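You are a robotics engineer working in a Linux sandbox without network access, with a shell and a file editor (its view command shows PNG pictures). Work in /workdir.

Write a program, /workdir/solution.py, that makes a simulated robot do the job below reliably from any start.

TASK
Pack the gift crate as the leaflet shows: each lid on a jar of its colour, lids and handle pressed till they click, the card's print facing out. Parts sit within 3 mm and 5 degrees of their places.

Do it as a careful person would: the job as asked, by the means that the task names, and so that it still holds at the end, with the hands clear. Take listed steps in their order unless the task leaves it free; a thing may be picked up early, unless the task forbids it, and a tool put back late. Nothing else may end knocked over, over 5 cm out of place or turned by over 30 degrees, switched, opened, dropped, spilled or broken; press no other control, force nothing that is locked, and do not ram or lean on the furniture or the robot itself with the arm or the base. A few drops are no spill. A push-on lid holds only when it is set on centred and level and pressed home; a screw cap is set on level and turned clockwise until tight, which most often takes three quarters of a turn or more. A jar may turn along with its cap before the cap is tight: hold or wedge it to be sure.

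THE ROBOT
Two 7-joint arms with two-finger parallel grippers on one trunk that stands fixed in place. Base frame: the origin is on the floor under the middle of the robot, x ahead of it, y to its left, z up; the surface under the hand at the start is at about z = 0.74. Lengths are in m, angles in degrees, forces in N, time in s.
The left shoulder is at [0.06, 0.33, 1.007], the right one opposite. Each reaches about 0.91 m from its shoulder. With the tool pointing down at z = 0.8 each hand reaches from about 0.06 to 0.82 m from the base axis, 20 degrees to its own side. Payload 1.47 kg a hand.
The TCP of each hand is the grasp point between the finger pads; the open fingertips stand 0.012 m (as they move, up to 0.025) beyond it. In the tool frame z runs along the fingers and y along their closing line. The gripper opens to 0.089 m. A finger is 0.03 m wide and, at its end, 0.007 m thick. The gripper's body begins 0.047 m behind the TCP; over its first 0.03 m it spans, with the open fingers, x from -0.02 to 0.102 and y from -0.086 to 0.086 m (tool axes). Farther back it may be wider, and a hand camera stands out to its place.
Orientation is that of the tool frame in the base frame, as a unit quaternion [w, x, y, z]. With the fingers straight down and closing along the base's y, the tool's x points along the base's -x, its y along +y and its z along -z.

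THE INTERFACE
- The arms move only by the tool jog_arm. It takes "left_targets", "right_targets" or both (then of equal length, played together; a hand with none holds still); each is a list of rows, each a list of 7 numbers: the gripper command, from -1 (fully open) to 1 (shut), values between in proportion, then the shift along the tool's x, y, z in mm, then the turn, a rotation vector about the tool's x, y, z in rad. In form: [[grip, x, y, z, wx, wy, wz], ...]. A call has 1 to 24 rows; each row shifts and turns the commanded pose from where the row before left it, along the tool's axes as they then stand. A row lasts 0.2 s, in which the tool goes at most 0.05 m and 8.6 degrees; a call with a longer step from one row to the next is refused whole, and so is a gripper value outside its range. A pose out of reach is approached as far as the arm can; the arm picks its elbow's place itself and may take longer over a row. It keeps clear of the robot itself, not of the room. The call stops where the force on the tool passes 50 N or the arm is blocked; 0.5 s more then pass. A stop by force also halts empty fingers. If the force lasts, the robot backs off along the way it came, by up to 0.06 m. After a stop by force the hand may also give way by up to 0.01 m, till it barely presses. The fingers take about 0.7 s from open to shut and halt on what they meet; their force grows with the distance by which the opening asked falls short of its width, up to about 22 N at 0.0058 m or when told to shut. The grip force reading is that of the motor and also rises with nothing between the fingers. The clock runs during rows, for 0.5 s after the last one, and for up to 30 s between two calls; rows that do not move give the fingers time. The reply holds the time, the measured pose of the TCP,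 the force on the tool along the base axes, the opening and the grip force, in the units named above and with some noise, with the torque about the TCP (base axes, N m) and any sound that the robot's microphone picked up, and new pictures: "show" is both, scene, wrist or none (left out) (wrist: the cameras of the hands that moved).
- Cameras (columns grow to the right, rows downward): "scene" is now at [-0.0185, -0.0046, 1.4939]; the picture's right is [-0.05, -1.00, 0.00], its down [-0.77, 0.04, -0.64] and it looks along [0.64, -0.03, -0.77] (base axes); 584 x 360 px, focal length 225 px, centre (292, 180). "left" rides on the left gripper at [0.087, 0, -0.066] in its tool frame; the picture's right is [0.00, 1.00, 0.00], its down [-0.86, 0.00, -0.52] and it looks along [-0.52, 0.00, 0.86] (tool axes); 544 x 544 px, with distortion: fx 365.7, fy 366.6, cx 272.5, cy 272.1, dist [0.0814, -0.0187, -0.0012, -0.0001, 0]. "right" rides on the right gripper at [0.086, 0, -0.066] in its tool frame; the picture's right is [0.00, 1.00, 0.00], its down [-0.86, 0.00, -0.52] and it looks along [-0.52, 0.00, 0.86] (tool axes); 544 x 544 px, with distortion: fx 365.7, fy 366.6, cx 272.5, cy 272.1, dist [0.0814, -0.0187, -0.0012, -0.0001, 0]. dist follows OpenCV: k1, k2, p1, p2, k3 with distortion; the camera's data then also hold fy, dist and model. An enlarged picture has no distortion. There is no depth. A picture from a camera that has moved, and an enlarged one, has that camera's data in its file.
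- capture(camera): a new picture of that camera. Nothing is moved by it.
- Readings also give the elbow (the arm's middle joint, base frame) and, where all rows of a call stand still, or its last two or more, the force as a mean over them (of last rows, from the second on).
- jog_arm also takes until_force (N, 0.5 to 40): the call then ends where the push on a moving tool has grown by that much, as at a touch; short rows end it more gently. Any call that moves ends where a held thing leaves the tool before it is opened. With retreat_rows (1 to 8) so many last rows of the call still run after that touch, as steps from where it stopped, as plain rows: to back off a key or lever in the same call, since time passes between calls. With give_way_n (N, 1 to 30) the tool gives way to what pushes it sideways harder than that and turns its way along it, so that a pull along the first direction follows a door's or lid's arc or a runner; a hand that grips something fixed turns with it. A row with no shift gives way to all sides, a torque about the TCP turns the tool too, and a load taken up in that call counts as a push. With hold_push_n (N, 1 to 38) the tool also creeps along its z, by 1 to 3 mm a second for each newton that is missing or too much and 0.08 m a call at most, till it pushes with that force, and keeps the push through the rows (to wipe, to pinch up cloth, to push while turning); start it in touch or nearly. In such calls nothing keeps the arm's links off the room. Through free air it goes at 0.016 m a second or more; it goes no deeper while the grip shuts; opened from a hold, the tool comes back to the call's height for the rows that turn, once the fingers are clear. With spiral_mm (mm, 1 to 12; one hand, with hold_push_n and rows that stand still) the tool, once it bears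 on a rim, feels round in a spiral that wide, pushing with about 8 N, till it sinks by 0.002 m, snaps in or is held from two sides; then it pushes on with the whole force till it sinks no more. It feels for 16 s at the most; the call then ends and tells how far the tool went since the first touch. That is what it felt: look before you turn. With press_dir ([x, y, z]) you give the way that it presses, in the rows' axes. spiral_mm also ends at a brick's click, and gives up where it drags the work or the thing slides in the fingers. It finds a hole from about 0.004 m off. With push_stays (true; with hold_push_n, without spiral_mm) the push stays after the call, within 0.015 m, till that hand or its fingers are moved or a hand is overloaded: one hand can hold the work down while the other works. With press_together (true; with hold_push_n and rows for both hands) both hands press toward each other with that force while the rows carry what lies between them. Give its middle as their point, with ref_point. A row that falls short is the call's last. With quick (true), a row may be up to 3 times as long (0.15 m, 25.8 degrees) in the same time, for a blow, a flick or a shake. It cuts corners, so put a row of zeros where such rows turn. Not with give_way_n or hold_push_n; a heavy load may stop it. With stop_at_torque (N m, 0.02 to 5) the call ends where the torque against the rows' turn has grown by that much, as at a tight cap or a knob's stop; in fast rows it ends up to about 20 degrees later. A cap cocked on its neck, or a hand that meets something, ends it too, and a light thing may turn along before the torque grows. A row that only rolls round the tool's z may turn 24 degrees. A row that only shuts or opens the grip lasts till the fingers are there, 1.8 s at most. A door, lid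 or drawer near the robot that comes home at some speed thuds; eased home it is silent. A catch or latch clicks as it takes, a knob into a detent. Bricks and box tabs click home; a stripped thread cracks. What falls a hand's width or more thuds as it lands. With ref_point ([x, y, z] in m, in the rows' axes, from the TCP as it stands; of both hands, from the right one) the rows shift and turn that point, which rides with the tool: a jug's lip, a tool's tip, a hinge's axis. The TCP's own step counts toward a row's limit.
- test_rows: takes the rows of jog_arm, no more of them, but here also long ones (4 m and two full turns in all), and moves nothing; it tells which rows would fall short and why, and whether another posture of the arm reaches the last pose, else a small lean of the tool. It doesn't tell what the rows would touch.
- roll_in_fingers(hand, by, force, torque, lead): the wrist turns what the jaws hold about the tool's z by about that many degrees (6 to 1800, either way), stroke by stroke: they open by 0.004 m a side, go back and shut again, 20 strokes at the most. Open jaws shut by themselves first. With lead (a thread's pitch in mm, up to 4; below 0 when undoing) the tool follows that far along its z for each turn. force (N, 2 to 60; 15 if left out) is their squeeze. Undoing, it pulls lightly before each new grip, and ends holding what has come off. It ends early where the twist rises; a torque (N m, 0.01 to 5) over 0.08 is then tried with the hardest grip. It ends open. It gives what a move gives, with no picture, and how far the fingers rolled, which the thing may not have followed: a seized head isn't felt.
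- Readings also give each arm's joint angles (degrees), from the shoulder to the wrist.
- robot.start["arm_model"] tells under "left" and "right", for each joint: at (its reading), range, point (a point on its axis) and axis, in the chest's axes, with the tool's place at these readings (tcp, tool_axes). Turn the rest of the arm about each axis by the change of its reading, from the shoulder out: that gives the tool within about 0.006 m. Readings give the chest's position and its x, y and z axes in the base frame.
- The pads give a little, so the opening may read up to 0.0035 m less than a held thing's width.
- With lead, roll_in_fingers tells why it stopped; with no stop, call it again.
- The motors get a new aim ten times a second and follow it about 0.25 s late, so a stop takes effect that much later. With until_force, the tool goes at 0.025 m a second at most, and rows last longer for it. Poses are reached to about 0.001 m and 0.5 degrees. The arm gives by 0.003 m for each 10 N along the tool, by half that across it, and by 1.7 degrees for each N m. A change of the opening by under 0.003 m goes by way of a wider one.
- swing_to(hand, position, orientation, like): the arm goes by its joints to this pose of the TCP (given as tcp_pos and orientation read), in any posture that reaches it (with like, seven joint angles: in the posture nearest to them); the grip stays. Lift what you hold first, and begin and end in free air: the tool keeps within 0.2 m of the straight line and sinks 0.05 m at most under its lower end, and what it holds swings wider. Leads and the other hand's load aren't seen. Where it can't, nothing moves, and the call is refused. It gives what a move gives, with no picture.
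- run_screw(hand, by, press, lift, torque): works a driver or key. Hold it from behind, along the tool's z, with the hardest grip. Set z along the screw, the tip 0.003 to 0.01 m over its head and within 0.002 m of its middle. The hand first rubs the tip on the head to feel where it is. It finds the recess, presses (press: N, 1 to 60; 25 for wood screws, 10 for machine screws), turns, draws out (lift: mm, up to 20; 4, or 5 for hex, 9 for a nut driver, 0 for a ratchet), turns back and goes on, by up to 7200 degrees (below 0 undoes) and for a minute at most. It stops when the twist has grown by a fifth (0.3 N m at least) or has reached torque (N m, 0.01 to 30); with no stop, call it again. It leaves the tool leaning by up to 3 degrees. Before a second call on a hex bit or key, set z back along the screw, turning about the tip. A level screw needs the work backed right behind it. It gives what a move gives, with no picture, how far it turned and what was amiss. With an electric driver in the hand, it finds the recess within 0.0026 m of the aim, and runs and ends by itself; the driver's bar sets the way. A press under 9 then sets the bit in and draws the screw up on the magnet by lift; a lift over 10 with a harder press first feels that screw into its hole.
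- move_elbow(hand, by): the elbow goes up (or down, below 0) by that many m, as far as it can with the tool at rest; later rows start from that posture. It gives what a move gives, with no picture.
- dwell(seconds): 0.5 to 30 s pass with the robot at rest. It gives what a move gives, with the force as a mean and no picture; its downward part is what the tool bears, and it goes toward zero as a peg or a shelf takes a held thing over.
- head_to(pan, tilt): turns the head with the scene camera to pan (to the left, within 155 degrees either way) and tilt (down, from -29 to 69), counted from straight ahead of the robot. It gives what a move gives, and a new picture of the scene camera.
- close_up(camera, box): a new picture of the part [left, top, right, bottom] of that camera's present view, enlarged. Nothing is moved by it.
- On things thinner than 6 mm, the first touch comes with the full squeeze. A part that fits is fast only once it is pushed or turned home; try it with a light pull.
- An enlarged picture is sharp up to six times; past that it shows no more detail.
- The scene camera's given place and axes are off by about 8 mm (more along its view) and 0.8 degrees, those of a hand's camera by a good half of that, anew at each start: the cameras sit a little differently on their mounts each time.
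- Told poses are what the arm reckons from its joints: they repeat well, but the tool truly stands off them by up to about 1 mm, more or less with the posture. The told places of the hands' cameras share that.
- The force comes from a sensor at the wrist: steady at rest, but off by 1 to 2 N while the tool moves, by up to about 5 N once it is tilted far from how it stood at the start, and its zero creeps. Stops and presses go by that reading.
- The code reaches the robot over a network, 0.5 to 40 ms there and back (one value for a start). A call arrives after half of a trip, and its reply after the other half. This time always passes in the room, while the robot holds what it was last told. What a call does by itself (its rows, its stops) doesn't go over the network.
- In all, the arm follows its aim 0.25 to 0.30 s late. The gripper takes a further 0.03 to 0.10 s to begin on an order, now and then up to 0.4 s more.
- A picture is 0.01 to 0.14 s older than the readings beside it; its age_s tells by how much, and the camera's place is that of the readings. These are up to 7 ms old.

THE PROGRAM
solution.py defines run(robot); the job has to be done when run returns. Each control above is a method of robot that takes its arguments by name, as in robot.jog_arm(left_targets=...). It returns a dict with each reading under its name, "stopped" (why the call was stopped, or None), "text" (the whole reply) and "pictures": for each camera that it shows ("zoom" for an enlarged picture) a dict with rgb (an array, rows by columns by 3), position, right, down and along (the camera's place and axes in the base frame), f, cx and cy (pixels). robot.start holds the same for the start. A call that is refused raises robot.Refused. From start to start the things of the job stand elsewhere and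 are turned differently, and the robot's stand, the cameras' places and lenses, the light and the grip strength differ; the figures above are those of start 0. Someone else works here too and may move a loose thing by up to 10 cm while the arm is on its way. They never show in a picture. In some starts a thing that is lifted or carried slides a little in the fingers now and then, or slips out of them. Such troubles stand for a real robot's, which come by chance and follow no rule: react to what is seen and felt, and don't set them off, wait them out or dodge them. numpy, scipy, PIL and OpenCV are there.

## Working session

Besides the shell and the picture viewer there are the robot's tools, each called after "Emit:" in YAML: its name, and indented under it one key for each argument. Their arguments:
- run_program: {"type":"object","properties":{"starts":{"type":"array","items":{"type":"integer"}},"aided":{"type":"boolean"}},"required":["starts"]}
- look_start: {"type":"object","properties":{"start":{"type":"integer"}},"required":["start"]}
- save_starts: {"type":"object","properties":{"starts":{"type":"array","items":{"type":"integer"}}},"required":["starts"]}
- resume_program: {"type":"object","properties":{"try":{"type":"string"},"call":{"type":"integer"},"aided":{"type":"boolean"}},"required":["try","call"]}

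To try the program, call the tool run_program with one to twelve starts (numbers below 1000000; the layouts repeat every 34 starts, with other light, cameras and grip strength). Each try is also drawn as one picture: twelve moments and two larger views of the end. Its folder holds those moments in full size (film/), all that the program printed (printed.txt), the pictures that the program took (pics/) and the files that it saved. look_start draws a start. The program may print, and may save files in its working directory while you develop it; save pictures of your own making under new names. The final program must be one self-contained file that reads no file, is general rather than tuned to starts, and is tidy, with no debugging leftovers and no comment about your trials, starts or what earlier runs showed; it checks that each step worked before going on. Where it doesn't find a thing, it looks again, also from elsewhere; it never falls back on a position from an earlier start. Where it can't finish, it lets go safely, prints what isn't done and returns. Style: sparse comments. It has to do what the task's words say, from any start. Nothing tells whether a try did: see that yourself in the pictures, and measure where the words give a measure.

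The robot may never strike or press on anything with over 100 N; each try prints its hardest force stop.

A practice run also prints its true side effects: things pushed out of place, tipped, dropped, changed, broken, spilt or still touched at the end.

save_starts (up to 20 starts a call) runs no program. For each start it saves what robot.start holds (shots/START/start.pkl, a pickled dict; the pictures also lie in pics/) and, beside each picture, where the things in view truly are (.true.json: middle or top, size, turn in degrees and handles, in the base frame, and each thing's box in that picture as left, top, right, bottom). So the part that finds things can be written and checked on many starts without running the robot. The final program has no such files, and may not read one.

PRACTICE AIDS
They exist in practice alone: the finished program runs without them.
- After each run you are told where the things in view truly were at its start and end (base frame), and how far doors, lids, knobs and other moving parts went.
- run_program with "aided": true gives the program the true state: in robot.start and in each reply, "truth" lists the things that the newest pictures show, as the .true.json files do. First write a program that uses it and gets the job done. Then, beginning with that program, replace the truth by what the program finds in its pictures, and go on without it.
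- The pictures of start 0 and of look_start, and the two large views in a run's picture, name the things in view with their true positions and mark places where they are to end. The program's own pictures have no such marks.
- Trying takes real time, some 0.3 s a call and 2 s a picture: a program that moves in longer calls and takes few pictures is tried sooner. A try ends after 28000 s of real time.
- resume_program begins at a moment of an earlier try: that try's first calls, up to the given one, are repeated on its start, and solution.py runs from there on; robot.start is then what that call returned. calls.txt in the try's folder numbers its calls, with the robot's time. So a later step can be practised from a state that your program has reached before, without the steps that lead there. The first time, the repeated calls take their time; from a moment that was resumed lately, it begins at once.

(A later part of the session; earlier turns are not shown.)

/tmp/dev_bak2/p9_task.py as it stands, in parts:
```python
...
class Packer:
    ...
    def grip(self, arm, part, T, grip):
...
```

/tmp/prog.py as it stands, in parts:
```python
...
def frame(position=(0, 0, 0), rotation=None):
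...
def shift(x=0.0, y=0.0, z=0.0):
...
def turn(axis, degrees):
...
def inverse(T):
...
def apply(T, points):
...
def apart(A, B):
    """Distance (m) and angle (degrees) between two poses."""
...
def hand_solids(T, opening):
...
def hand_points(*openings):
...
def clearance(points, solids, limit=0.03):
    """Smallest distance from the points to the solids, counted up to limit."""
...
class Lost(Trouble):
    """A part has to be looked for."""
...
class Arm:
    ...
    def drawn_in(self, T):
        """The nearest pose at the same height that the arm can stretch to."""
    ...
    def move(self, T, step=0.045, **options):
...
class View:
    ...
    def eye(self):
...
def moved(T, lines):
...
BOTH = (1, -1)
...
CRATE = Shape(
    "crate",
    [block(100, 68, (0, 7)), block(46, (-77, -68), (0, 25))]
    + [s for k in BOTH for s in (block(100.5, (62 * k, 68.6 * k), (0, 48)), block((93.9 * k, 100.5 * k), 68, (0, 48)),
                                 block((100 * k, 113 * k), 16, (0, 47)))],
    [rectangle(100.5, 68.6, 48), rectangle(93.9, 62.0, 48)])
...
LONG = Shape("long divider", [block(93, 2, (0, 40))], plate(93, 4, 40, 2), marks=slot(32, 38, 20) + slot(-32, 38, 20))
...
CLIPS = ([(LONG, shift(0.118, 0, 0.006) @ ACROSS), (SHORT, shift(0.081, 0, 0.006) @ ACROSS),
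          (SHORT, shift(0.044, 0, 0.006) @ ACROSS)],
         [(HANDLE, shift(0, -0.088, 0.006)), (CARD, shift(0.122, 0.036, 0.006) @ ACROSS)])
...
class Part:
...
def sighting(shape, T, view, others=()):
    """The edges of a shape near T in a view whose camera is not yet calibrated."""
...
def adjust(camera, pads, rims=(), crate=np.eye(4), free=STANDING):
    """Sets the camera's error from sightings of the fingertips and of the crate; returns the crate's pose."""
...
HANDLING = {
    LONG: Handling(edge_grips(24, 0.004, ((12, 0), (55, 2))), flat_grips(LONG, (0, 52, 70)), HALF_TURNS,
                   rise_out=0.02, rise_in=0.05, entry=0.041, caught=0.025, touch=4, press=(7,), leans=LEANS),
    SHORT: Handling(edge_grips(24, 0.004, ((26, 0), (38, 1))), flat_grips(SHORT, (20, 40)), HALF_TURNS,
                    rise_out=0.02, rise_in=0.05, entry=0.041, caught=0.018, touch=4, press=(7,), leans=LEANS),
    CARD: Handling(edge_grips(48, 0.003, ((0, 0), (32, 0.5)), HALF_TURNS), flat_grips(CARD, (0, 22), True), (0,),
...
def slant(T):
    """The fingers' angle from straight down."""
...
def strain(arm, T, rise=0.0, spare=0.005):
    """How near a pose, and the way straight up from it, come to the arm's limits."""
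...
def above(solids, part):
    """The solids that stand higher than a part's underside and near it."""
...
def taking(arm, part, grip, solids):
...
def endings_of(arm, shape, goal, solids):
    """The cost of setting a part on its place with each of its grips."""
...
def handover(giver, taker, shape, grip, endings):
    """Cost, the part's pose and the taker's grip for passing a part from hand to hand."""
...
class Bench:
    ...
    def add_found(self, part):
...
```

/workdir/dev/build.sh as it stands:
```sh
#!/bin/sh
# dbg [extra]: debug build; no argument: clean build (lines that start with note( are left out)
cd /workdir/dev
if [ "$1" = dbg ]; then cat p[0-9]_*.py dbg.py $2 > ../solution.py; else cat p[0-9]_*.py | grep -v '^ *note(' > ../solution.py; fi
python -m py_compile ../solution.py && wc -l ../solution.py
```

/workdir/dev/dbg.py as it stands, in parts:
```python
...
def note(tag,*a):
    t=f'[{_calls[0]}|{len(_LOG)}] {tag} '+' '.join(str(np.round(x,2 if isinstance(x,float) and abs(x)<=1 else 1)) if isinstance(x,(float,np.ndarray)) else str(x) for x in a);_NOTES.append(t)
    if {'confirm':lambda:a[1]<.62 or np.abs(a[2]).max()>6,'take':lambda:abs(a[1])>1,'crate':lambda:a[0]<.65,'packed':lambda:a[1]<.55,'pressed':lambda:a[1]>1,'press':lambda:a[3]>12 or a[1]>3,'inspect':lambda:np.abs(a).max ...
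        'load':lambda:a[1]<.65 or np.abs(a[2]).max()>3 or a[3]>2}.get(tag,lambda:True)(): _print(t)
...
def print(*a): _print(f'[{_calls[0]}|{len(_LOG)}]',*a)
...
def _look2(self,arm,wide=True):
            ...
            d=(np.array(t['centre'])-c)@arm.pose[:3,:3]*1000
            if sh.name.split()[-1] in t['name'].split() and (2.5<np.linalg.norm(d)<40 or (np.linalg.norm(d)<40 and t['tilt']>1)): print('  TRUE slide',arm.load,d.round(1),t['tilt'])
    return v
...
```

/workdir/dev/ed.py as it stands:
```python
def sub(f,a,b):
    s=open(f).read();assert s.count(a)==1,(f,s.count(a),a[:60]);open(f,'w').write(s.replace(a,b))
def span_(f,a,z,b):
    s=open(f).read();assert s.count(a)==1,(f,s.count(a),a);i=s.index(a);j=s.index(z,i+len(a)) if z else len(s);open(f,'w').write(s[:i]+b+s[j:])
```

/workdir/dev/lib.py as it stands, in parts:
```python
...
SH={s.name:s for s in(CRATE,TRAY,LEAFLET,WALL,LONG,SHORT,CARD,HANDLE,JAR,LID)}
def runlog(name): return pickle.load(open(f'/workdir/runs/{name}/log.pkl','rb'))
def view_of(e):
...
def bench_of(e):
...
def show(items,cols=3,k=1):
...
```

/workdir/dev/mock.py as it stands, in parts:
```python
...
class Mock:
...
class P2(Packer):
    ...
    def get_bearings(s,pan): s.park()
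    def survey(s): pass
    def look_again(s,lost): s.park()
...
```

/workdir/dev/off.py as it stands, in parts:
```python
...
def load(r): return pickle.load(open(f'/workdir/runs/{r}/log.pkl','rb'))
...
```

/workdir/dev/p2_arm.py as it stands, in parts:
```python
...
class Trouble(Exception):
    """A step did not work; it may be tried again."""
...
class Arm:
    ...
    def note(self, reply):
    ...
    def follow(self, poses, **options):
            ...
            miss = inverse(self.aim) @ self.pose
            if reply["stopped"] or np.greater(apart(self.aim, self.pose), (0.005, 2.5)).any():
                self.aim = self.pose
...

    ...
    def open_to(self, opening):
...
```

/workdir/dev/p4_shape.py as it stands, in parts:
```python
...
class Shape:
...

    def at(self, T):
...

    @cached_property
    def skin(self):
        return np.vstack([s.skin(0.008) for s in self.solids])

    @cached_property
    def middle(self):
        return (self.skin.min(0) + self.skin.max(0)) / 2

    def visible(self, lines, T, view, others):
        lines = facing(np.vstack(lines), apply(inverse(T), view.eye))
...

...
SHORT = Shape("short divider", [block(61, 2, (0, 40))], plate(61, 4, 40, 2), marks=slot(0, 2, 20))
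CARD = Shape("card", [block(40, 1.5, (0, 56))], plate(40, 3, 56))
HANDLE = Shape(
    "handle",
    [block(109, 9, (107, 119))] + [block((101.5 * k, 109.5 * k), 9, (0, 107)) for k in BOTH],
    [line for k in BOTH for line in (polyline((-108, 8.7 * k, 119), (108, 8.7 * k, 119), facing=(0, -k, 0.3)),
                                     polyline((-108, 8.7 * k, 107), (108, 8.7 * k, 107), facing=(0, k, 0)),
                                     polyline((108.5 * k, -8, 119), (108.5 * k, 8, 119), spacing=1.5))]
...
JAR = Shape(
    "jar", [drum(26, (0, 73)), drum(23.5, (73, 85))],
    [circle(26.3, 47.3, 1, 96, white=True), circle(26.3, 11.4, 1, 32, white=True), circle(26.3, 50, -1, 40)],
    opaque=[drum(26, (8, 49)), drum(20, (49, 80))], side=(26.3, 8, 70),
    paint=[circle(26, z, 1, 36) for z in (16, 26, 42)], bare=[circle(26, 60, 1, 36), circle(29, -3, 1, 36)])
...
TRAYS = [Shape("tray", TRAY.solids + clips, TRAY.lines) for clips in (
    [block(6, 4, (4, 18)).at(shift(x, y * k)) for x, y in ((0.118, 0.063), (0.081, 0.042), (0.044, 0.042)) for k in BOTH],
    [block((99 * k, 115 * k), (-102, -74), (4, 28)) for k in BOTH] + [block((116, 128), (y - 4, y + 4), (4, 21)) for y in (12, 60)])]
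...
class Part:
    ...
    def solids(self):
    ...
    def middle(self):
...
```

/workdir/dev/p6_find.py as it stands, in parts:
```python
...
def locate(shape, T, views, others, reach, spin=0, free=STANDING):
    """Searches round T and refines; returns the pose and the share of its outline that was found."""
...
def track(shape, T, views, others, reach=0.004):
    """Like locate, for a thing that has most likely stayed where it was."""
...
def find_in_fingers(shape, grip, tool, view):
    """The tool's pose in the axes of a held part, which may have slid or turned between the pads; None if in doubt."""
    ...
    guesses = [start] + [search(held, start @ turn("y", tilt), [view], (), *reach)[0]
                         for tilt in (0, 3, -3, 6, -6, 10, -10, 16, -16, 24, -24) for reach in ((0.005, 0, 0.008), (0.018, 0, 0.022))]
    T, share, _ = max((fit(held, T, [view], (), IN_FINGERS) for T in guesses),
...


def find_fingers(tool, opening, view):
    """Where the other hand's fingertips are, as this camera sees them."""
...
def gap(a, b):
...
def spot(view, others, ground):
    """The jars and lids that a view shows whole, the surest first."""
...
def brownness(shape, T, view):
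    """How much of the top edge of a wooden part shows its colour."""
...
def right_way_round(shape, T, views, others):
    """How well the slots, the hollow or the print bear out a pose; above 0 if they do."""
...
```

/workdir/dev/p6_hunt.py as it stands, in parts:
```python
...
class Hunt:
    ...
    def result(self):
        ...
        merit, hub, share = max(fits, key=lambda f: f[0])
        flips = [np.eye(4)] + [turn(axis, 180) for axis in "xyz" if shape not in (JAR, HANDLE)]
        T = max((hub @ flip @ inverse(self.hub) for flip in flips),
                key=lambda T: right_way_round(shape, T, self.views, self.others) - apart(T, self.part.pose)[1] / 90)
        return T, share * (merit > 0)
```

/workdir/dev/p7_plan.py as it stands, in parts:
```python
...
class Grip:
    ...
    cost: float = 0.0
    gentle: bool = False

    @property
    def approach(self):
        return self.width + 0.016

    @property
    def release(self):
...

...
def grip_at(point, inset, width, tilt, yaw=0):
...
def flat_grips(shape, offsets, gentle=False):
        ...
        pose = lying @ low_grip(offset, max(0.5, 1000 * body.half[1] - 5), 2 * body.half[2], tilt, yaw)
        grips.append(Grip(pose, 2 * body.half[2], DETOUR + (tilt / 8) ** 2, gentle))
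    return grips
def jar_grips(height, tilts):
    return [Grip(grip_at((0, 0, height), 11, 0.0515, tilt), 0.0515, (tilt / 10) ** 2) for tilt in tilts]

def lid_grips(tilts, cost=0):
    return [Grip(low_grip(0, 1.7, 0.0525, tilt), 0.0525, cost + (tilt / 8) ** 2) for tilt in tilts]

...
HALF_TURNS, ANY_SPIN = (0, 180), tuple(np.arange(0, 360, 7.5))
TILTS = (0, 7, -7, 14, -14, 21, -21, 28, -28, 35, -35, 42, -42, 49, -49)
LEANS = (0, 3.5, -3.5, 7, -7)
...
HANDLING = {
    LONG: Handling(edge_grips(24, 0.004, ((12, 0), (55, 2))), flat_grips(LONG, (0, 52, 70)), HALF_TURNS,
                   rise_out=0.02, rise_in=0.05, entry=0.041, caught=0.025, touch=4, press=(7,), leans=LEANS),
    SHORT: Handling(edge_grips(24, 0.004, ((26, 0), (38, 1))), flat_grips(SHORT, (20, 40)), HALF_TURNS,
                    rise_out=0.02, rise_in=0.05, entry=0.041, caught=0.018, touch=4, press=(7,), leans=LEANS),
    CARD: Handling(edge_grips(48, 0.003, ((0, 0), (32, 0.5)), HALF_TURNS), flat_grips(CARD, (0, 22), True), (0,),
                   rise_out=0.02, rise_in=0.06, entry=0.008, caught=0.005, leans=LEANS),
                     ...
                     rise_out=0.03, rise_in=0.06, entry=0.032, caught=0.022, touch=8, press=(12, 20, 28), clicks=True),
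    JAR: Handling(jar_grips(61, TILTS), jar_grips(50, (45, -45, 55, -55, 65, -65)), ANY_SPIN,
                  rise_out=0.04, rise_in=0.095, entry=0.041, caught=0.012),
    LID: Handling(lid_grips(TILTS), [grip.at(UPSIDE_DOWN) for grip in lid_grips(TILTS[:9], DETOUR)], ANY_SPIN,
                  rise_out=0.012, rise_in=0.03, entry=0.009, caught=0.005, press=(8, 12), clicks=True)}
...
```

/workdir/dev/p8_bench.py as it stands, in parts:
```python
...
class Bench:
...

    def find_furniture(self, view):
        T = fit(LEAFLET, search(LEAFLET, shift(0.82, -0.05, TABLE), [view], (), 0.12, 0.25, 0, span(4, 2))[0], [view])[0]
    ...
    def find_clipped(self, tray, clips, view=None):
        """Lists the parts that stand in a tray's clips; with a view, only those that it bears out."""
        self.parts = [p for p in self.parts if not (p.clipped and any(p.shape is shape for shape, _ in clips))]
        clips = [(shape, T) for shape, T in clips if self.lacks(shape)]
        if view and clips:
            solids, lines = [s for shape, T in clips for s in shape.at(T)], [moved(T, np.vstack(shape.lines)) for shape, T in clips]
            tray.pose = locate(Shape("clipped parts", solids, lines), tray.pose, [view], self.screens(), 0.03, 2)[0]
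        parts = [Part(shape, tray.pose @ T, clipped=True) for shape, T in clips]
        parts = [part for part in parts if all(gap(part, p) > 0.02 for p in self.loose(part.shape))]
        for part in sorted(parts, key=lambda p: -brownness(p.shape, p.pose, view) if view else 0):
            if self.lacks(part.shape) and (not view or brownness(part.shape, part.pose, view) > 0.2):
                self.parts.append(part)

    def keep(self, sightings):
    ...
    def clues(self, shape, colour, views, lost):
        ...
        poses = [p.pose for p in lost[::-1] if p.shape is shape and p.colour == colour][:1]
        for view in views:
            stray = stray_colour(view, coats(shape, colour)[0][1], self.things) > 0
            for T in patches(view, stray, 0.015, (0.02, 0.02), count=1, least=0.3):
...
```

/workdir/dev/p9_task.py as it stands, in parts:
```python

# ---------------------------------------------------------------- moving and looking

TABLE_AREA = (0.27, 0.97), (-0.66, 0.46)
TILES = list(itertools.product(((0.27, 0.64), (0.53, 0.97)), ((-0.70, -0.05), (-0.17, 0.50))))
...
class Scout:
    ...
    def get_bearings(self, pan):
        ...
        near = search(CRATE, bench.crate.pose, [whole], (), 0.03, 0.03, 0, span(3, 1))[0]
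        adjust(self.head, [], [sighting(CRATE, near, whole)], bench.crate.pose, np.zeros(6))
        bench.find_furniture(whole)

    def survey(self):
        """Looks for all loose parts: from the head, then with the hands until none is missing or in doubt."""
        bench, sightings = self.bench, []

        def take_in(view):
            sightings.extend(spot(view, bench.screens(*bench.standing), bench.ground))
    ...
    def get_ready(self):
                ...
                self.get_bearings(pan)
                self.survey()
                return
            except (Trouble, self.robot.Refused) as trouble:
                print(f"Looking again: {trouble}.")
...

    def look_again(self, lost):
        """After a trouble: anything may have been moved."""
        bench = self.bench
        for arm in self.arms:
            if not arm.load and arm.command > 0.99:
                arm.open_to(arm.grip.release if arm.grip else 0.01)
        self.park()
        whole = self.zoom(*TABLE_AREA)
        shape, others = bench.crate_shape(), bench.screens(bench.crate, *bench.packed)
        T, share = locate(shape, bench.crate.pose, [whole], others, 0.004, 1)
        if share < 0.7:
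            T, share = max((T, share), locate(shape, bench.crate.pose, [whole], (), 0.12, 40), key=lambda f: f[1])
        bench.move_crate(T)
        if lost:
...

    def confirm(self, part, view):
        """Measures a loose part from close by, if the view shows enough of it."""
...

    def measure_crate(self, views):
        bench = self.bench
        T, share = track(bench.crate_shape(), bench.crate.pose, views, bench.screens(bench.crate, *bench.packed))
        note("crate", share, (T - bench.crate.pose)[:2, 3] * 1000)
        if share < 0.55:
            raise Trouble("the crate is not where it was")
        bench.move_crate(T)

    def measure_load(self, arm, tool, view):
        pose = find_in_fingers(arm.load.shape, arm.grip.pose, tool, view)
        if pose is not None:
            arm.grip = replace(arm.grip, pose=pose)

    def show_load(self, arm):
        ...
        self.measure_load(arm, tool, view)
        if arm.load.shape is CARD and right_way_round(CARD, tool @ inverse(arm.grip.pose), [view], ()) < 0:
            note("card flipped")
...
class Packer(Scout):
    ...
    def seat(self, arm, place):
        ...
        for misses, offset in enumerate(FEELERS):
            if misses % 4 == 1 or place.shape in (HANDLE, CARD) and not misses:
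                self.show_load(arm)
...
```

```bash
cd /workdir/dev && cat > _e.py <<'EOF'
from ed import *
f='p9_task.py'
sub('p2_arm.py','(0.005, 2.5)).any()','(0.012, 5)).any()')
sub('p6_find.py','(0.018, 0, 0.022))]','(0.018, 0, 0.036))]')
sub(f,'''        adjust(self.head, [], [sighting(CRATE, near, whole)], bench.crate.pose, np.zeros(6))
        bench.find_furniture(whole)
''','''        adjust(self.head, [], [sighting(CRATE, near, whole)], bench.crate.pose, np.zeros(6))
        bench.find_furniture(whole)

    def look_at_clips(self, tray, clips):
        view = self.look_at(self.nearest_arm(tray.pose[:3, 3]), apply(tray.pose, (0.07, 0, 0)))
        self.bench.find_clipped(tray, clips, view)
        return view
''')
span_(f,'    def survey(self):','        for view in views:\n            take_in','''    def survey(self, views=()):
        """Looks for all loose parts: from the head, then with the hands until none is missing or in doubt."""
        bench, sightings = self.bench, []

        def take_in(view):
            sightings.extend(spot(view, bench.screens(*bench.standing), bench.ground))
            bench.keep(sightings)

        self.park()
        views = [*(self.zoom(*tile) for tile in TILES), *views]
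''')
sub(f,'''                self.survey()
                return
            except''','''                self.survey([self.look_at_clips(tray, clips) for tray, clips in zip(self.bench.trays, CLIPS)])
                return
            except''')
span_(f,'    def look_again(self, lost):','    def confirm','''    def look_again(self, lost):
        """After a trouble: anything may have been moved."""
        for arm in self.arms:
            if not arm.load and arm.command > 0.99:
                arm.open_to(arm.grip.release if arm.grip else 0.01)
        self.park()
        self.bench.follow_crate(self.zoom(*TABLE_AREA))
        if lost:
            self.hunt(lost)
        if not any(arm.load for arm in self.arms):
            self.survey()

''')
span_(f,'    def measure_crate(self, views):','    def measure_load','''    def measure_crate(self, views):
        bench = self.bench
        shape, others = bench.crate_shape(), bench.screens(bench.crate, *bench.packed)
        T, share = track(shape, bench.crate.pose, views, others)
        if share < 0.85:
            T, share = max((T, share), locate(shape, T, views, others, 0.016, 4), key=lambda f: f[1] + 0.08 * (f[0] is T))
        note("crate", share, (T - bench.crate.pose)[:2, 3] * 1000)
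        if share < 0.55:
            raise Trouble("the crate is not where it was")
        bench.move_crate(T)

''')
sub('p8_bench.py','''    def find_furniture(self, view):''','''    def follow_crate(self, view):
        """Follows the crate in a picture from the head if it has been moved further than a hand's camera searches."""
        shape, pose = self.crate_shape(), self.crate.pose
        near = locate(shape, pose, [view], self.screens(self.crate, *self.packed), 0.008, 2)
        T, share = locate(shape, pose, [view], (), 0.12, 40) if near[1] < 0.7 else near
        if share > near[1] and np.greater(apart(T, pose), (0.012, 3)).any():
            self.move_crate(T)

    def find_furniture(self, view):''')
sub('p8_bench.py','''        parts = [Part(shape, tray.pose @ T, clipped=True) for shape, T in clips]
        parts = [part for part in parts if all(gap(part, p) > 0.02 for p in self.loose(part.shape))]
        for part in sorted(parts, key=lambda p: -brownness(p.shape, p.pose, view) if view else 0):
            if self.lacks(part.shape) and (not view or brownness(part.shape, part.pose, view) > 0.2):
                self.parts.append(part)
''','''        self.parts += [Part(shape, tray.pose @ T, clipped=True) for shape, T in clips
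                       if not view or brownness(shape, tray.pose @ T, view) > 0.2]
''')
sub('p8_bench.py','''        clips = [(shape, T) for shape, T in clips if self.lacks(shape)]
        if view and clips:''','''        if view:''')
sub('p8_bench.py','''        self.parts = [p for p in self.parts if not (p.clipped and any(p.shape is shape for shape, _ in clips))]''','''        self.parts = [p for p in self.parts if p.shape not in dict(clips)]''')
sub('p7_plan.py','jar_grips(50, (45, -45, 55, -55, 65, -65)), ANY_SPIN,','''jar_grips(50, (45, 55, 65)) + jar_grips(22, (80, 90, 105, 120, 135)), ANY_SPIN,''')
sub('p7_plan.py','''    return [Grip(grip_at((0, 0, height), 11, 0.0515, tilt), 0.0515, (tilt / 10) ** 2) for tilt in tilts]''','''    return [Grip(grip_at((0, 0, height), 11, 0.0515, k * tilt), 0.0515, min(tilt / 10, 6) ** 2) for tilt in tilts for k in BOTH]''')
sub('p7_plan.py','''    return [Grip(low_grip(0, 1.7, 0.0525, tilt), 0.0525, cost + (tilt / 8) ** 2) for tilt in tilts]''','''    return [Grip(low_grip(0, 1.7, 0.0525, k * tilt), 0.0525, cost + (tilt / 8) ** 2) for tilt in tilts for k in BOTH]''')
sub('p7_plan.py','TILTS = (0, 7, -7, 14, -14, 21, -21, 28, -28, 35, -35, 42, -42, 49, -49)','TILTS = range(0, 50, 7)')
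sub('p7_plan.py','lid_grips(TILTS[:9], DETOUR)','lid_grips(TILTS[:5], DETOUR)')
sub('mock.py','def survey(s): pass','def survey(s,*a): pass\n    def look_at_clips(s,*a): pass')
EOF
python _e.py; rm _e.py; cat > t17.py <<'EOF'
# slot check on show_load views
from lib import *
import glob
for d in sorted(glob.glob('/workdir/runs/0[12][019]_*')):
    if not os.path.exists(d+'/log.pkl') or '/01' in d and '/019' not in d: continue
    for i,e in enumerate(runlog(d.split('/')[-1])):
        if e.get('tag')=='show_load' and e.get('other') and 'divider' in e['other'][0]:
            n,P,G,w=e['other'];sh=SH[n];v=view_of(e);tool=find_fingers(P,w,v);v.body+=hand_solids(tool,w)
            G2=find_in_fingers(sh,G,tool,v);T=tool@inverse(G if G2 is None else G2);F=frame(sh.middle)@turn('y',180)@frame(-sh.middle)
            t=min((t for t in e['truth'] if 'divider' in t['name']),key=lambda t:np.linalg.norm(t['centre']-apply(T,sh.middle)))
            print(d[-11:],i,n,G2 is not None,round(right_way_round(sh,T,[v],())),round(right_way_round(sh,T@F,[v],())),t['tilt'])
EOF
python t17.py; (for s in 2 6; do timeout 550 python t16.py jar 020_start$s > /tmp/t16_$s.txt 2>&1 & done; wait); cat /tmp/t16_[26].txt
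```

```text
/019_start1 17 short divider True 16 -3 0
021_start15 43 short divider True 1 14 180
021_start15 48 short divider True -6 16 173
021_start15 54 short divider True 0 14 180
021_start15 59 short divider True -3 14 180
021_start15 65 short divider True -6 16 173
021_start15 70 short divider True -9 14 177
021_start15 76 short divider True -1 14 169
021_start15 81 short divider True -5 14 172
021_start36 13 long divider True 31 0 5
020_start2 12 red jar 0.89 tilt 90 [0.36 0.17 0.77] cost 51 ('left', 'slant 45 grip 45', 0.0515) 1s
020_start2 20 green jar 0.92 tilt 90 [ 0.77 -0.03  0.77] cost 55 ('left', 'slant 15 grip 105', 0.0515) 1s
020_start2 28 yellow jar 0.80 tilt 89 [0.92 0.26 0.77] cost 73 ('left', 'slant 46 grip 135', 0.0515) 1s
020_start6 12 yellow jar 0.94 tilt 45 [ 0.49 -0.    0.79] cost 13 ('left', 'slant 24 grip 21', 0.0515) 1s
020_start6 20 yellow jar 0.89 tilt 91 [0.54 0.3  0.77] cost 51 ('left', 'slant 2 grip 90', 0.0515) 1s
020_start6 28 red jar 1.00 tilt 79 [0.7  0.14 0.78] cost inf None 1s
```

```bash
cd /workdir/dev && cat > _e.py <<'EOF'
from ed import *
f='p9_task.py'
span_(f,'        if arm.load.shape is CARD and right_way_round','\n\n# ------','''        shape, T = arm.load.shape, tool @ inverse(arm.grip.pose)
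        flip = shape.flips[3 if shape is CARD else 2]
        if right_way_round(shape, T @ flip, [view], ()) > max(right_way_round(shape, T, [view], ()), 0) + 6:
            note("flipped", shape.name)
            arm.grip = arm.grip.at(flip)
''')
sub('p4_shape.py','''    def visible(self, lines''','''    @cached_property
    def flips(self):
        """No turn, and half turns about the three axes through the middle."""
        return [np.eye(4)] + [frame(self.middle) @ turn(axis, 180) @ frame(-self.middle) for axis in "xyz"]

    def visible(self, lines''')
span_('p6_hunt.py','        flips = [np.eye(4)]','        return T, share','''        T = max((hub @ inverse(self.hub) @ flip for flip in shape.flips[:1 if shape in (JAR, HANDLE) else 4]),
                key=lambda T: right_way_round(shape, T, self.views, self.others) + T[2, 2] - apart(T, self.part.pose)[1] / 90)
''')
sub(f,'''            if misses % 4 == 1 or place.shape in (HANDLE, CARD) and not misses:''','''            if misses % 4 == 1 or not (misses or place.shape.side):''')
EOF
python _e.py; rm _e.py; cat > x2.py <<'EOF'
from mock import *
n,i='020_start6',38
L=runlog(n);e=L[i];B=bench_of(e);sh,col,at=e['dropped'];B.furniture=B.furniture[:2];B.trays=[Part(s,p.pose) for s,p in zip(TRAYS,B.trays)]
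T,share=pickle.load(open(f'/tmp/h_{n}_{i}.pkl','rb'));part=Part(SH[sh],T,col);B.add_found(part)
pk=Packer(Mock());pk.bench=B;B.arms=pk.arms
print(T.round(3),part.foot,[(str(p),p.pose[:3,3].round(3)) for p in B.parts if gap(p,part)<.15],B.trays[0].pose[:3,3])
S=B.solids(part);arm=pk.arms[0]
for g in HANDLING[SHORT].rescue:
    P=part.pose@g.pose
    if slant(P)<30:
        pts=hand_points(g.approach,g.width)
        print(g.pose[:3,3].round(3),round(slant(P)),round(strain(arm,P,.02),1),round(apply(P,pts)[:,2].min()-part.foot,4),round(clearance(apply(P,pts),above(S,part)),4),taking(arm,part,g,S)[0],handover(arm,pk.arms[1],SHORT,g,endings_of(pk.arms[1],SHORT,pk.goal_of(part),S))[0])
show([(n,i),(n,i+1)],2)
EOF
python x2.py
```

```text
[[-0.234 -0.002 -0.972  0.646]
 [ 0.968 -0.094 -0.233  0.141]
 [-0.091 -0.996  0.023  0.751]
 [ 0.     0.     0.     1.   ]] 0.7437170571473415 [('short divider', array([0.691, 0.22 , 0.746])), ('jar', array([0.701, 0.138, 0.74 ])), ('short divider', array([0.646, 0.141, 0.751]))] [0.61   0.2202 0.74  ]
[-0.04  -0.023  0.02 ] 5 0.4 0.0082 -0.0059 inf 3.8391187386109453
[-0.036 -0.025  0.02 ] 15 0.4 0.0082 -0.0073 inf 3.993563001290644
[-0.044 -0.025  0.02 ] 5 0.4 0.0108 -0.0021 inf 3.7024176460712788
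[-0.039 -0.026  0.02 ] 25 0.4 0.0089 -0.0088 inf 4.380217281574197
[-0.041 -0.026  0.02 ] 15 0.4 0.0102 0.0014 inf 3.5803955374344625
[-0.02  -0.023  0.02 ] 5 0.4 0.0063 -0.0083 inf 4.4082101251440395
[-0.016 -0.025  0.02 ] 15 0.4 0.0064 -0.0065 inf 4.821827842734778
[-0.024 -0.025  0.02 ] 5 0.4 0.009 -0.0059 inf 4.389890097948153
[-0.019 -0.026  0.02 ] 25 0.4 0.0071 -0.0059 inf 4.878406702450086
[-0.021 -0.026  0.02 ] 15 0.4 0.0083 -0.0058 inf 5.1619293160057715
[ 0.02  -0.023  0.02 ] 5 0.4 0.0027 -0.0038 inf 4.3934948868759935
[ 0.024 -0.025  0.02 ] 15 0.4 0.0028 -0.0038 inf 4.46046445286536
[ 0.016 -0.025  0.02 ] 5 0.4 0.0054 -0.0052 inf 4.729759076664401
[ 0.021 -0.026  0.02 ] 25 0.4 0.0034 0.0001 inf 5.321378160566856
[ 0.019 -0.026  0.02 ] 15 0.4 0.0047 -0.0055 inf 4.928124938714465
[ 0.04  -0.023  0.02 ] 5 0.4 0.0009 -0.0038 inf 3.814895334838643
[ 0.044 -0.025  0.02 ] 15 0.4 0.001 -0.0036 inf 3.765265886755037
[ 0.036 -0.025  0.02 ] 5 0.4 0.0035 -0.0033 inf 3.8732898049447657
[ 0.041 -0.026  0.02 ] 25 0.4 0.0016 -0.0033 inf 3.7337932466481565
[ 0.039 -0.026  0.02 ] 15 0.4 0.0029 -0.0028 inf 4.109038518668585
[-0.04  -0.023  0.02 ] 5 1.8 0.0082 -0.0059 inf 4.774291990384431
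[-0.044 -0.025  0.02 ] 5 1.9 0.0108 -0.0021 inf 4.765844131995574
[-0.036 -0.025  0.02 ] 15 1.6 0.0082 -0.0073 inf 4.833315476760852
[-0.041 -0.026  0.02 ] 15 1.9 0.0102 0.0014 inf 4.753942541447076
[-0.039 -0.026  0.02 ] 25 1.5 0.0089 -0.0088 inf 4.858202960823807
[-0.02  -0.023  0.02 ] 5 1.7 0.0063 -0.0083 inf 5.442196203936021
[-0.024 -0.025  0.02 ] 5 1.8 0.009 -0.0059 inf 5.5047752331409665
[-0.016 -0.025  0.02 ] 15 1.6 0.0064 -0.0065 inf 5.702854587677445
[-0.021 -0.026  0.02 ] 15 1.9 0.0083 -0.0058 inf 6.378587538135545
[-0.019 -0.026  0.02 ] 25 1.5 0.0071 -0.0059 inf 6.11058115145838
[ 0.02  -0.023  0.02 ] 5 1.6 0.0027 -0.0038 inf 6.052845627246862
[ 0.016 -0.025  0.02 ] 5 1.7 0.0054 -0.0051 inf 6.379197105917434
[ 0.024 -0.025  0.02 ] 15 1.5 0.0028 -0.0038 inf 6.136606340101982
[ 0.019 -0.026  0.02 ] 15 1.8 0.0047 -0.0055 inf 6.4367154947016605
[ 0.021 -0.026  0.02 ] 25 1.4 0.0034 0.0001 inf 7.021931406856991
[ 0.04  -0.023  0.02 ] 5 1.6 0.0009 -0.0038 inf 5.483953361879687
[ 0.036 -0.025  0.02 ] 5 1.7 0.0035 -0.0033 inf 5.481014308868872
[ 0.044 -0.025  0.02 ] 15 1.5 0.001 -0.0036 inf 5.454222003352067
[ 0.039 -0.026  0.02 ] 15 1.7 0.0029 -0.0028 inf 5.51720982665808
[ 0.041 -0.026  0.02 ] 25 1.4 0.0016 -0.0033 inf 5.431973942518482
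```

View /workdir/pics/m.png

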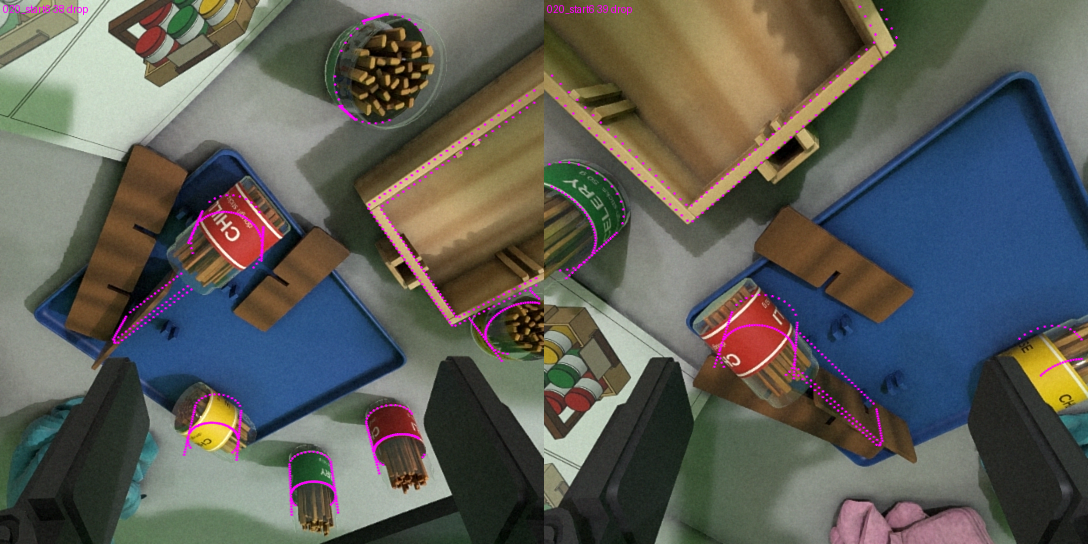

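```bash
cd /workdir/dev && cat > _e.py <<'EOF'
from ed import *
f='p7_plan.py'
sub(f,'''    gentle: bool = False

    @property
    def approach(self):
        return self.width + 0.016
''','''    gentle: bool = False
    slack: float = 0.016

    @property
    def approach(self):
        return self.width + self.slack
''')
sub(f,'DETOUR + (tilt / 8) ** 2, gentle))','DETOUR + (tilt / 8) ** 2, gentle, 0.011))')
sub(f,'flat_grips(LONG, (0, 52, 70))','flat_grips(LONG, (0, 15, 50, 62, 74))')
sub(f,'flat_grips(SHORT, (20, 40))','flat_grips(SHORT, (0, 20, 35, 48))')
sub(f,'flat_grips(CARD, (0, 22), True)','flat_grips(CARD, (0, 15, 28), True)')
EOF
python _e.py; rm _e.py; cat > drop2.py <<'EOF'


# ---- dev only: forced drops during the whole job
DROPS={'long divider':1,'short divider':1,'jar':2,'lid':2,'handle':1,'card':1}
_fetch=Packer.fetch;_seen=[];_rng=[]
def _fetch2(self,part,goal,pick):
    if not _rng: _rng.append(np.random.default_rng(int(abs(self.robot.start['left_tcp_pos'][0])*1e5)+SEED))
    rng=_rng[0];fresh=not part.astray and not (_seen and _seen[-1]==str(part))
    arm=_fetch(self,part,goal,pick);shape=part.shape
    if fresh and DROPS[shape.name] and rng.random()<(.45 if shape.side else .7):
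        DROPS[shape.name]-=1;_seen.append(str(part))
        T=shift(*rng.uniform(-.02,.02,2))@arm.aim
        if shape.side: T=shift(z=.01)@T@turn('y',rng.choice([-1,1])*rng.uniform(20,50))
        else: T=T@turn('x',rng.uniform(-8,8))
        arm.move(arm.drawn_in(T));at=arm.load_pose;arm.load=None;arm.open_to(arm.grip.approach);self.robot.dwell(seconds=2);arm.open_to(0);part.pose=at
        print('DROP',part,at[:3,3].round(3));raise Lost(part,'was dropped')
    _seen.append('');return arm
Packer.fetch=_fetch2
_kt=Packer.keep_trying
SEED=0
EOF
sed -i 's/^        print(.  missing.,\[(s.name,c) for s,c in self.bench.missing()\],.*$/        m=[(s.name,c) for s,c in self.bench.missing()];o=[(t["name"],t["centre"],t["tilt"]) for t in tr if t["tilt"]>5]\n        if m or o: print("  missing",m,o)/' dbg.py; sed -i "s/if sh.name.split()\[-1\] in t\['name'\].split() and (2.5<np.linalg.norm(d)<40 or (np.linalg.norm(d)<40 and t\['tilt'\]>1)): print('  TRUE slide',arm.load,d.round(1),t\['tilt'\])/if sh.name.split()[-1] in t['name'].split() and 3.5<np.linalg.norm(d)<40: note('TRUE',arm.load,d,t['tilt'])/" dbg.py; sed -i "s/{'confirm':lambda/{'TRUE':lambda:np.abs(a[1]).max()>6,'confirm':lambda/" dbg.py; grep -n "missing\|TRUE" dbg.py | cut -c1-150; python mock.py 3 | tail -3; (for s in 2 6; do timeout 550 python t16.py div 020_start$s > /tmp/t16_$s.txt 2>&1 & done; wait); cat /tmp/t16_[26].txt; ./build.sh dbg drop2.py
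```

```text
21:    if {'TRUE':lambda:np.abs(a[1]).max()>6,'confirm':lambda:a[1]<.62 or np.abs(a[2]).max()>6,'take':lambda:abs(a[1])>1,'crate':lambda:a[0]<.65,'pac
32:        m=[(s.name,c) for s,c in self.bench.missing()];o=[(t["name"],t["centre"],t["tilt"]) for t in tr if t["tilt"]>5]
33:        if m or o: print("  missing",m,o)
48:            if sh.name.split()[-1] in t['name'].split() and 3.5<np.linalg.norm(d)<40: note('TRUE',arm.load,d,t['tilt'])
  show: clearance 0.074 [  0.48 128.61] [ 0.47 31.18]
  show: clearance 0.074 [  0.48 128.61] [ 0.46 29.17]
3 calls 438 27
020_start2 35 long divider 0.87 tilt 51 [0.73 0.08 0.77] cost 54 ('right', 'slant 51 grip 0', 0.004) 1s
020_start2 38 short divider 0.74 tilt 71 [0.73 0.09 0.77] cost inf None 0s
020_start6 35 long divider 0.99 tilt 91 [0.74 0.23 0.76] cost 25 ('left', 'slant 3 grip 90', np.float64(0.04)) 5s
020_start6 38 short divider 0.82 tilt 89 [0.63 0.14 0.75] cost 26 ('left', 'slant 5 grip 90', np.float64(0.04)) 2s
2172 ../solution.py
```

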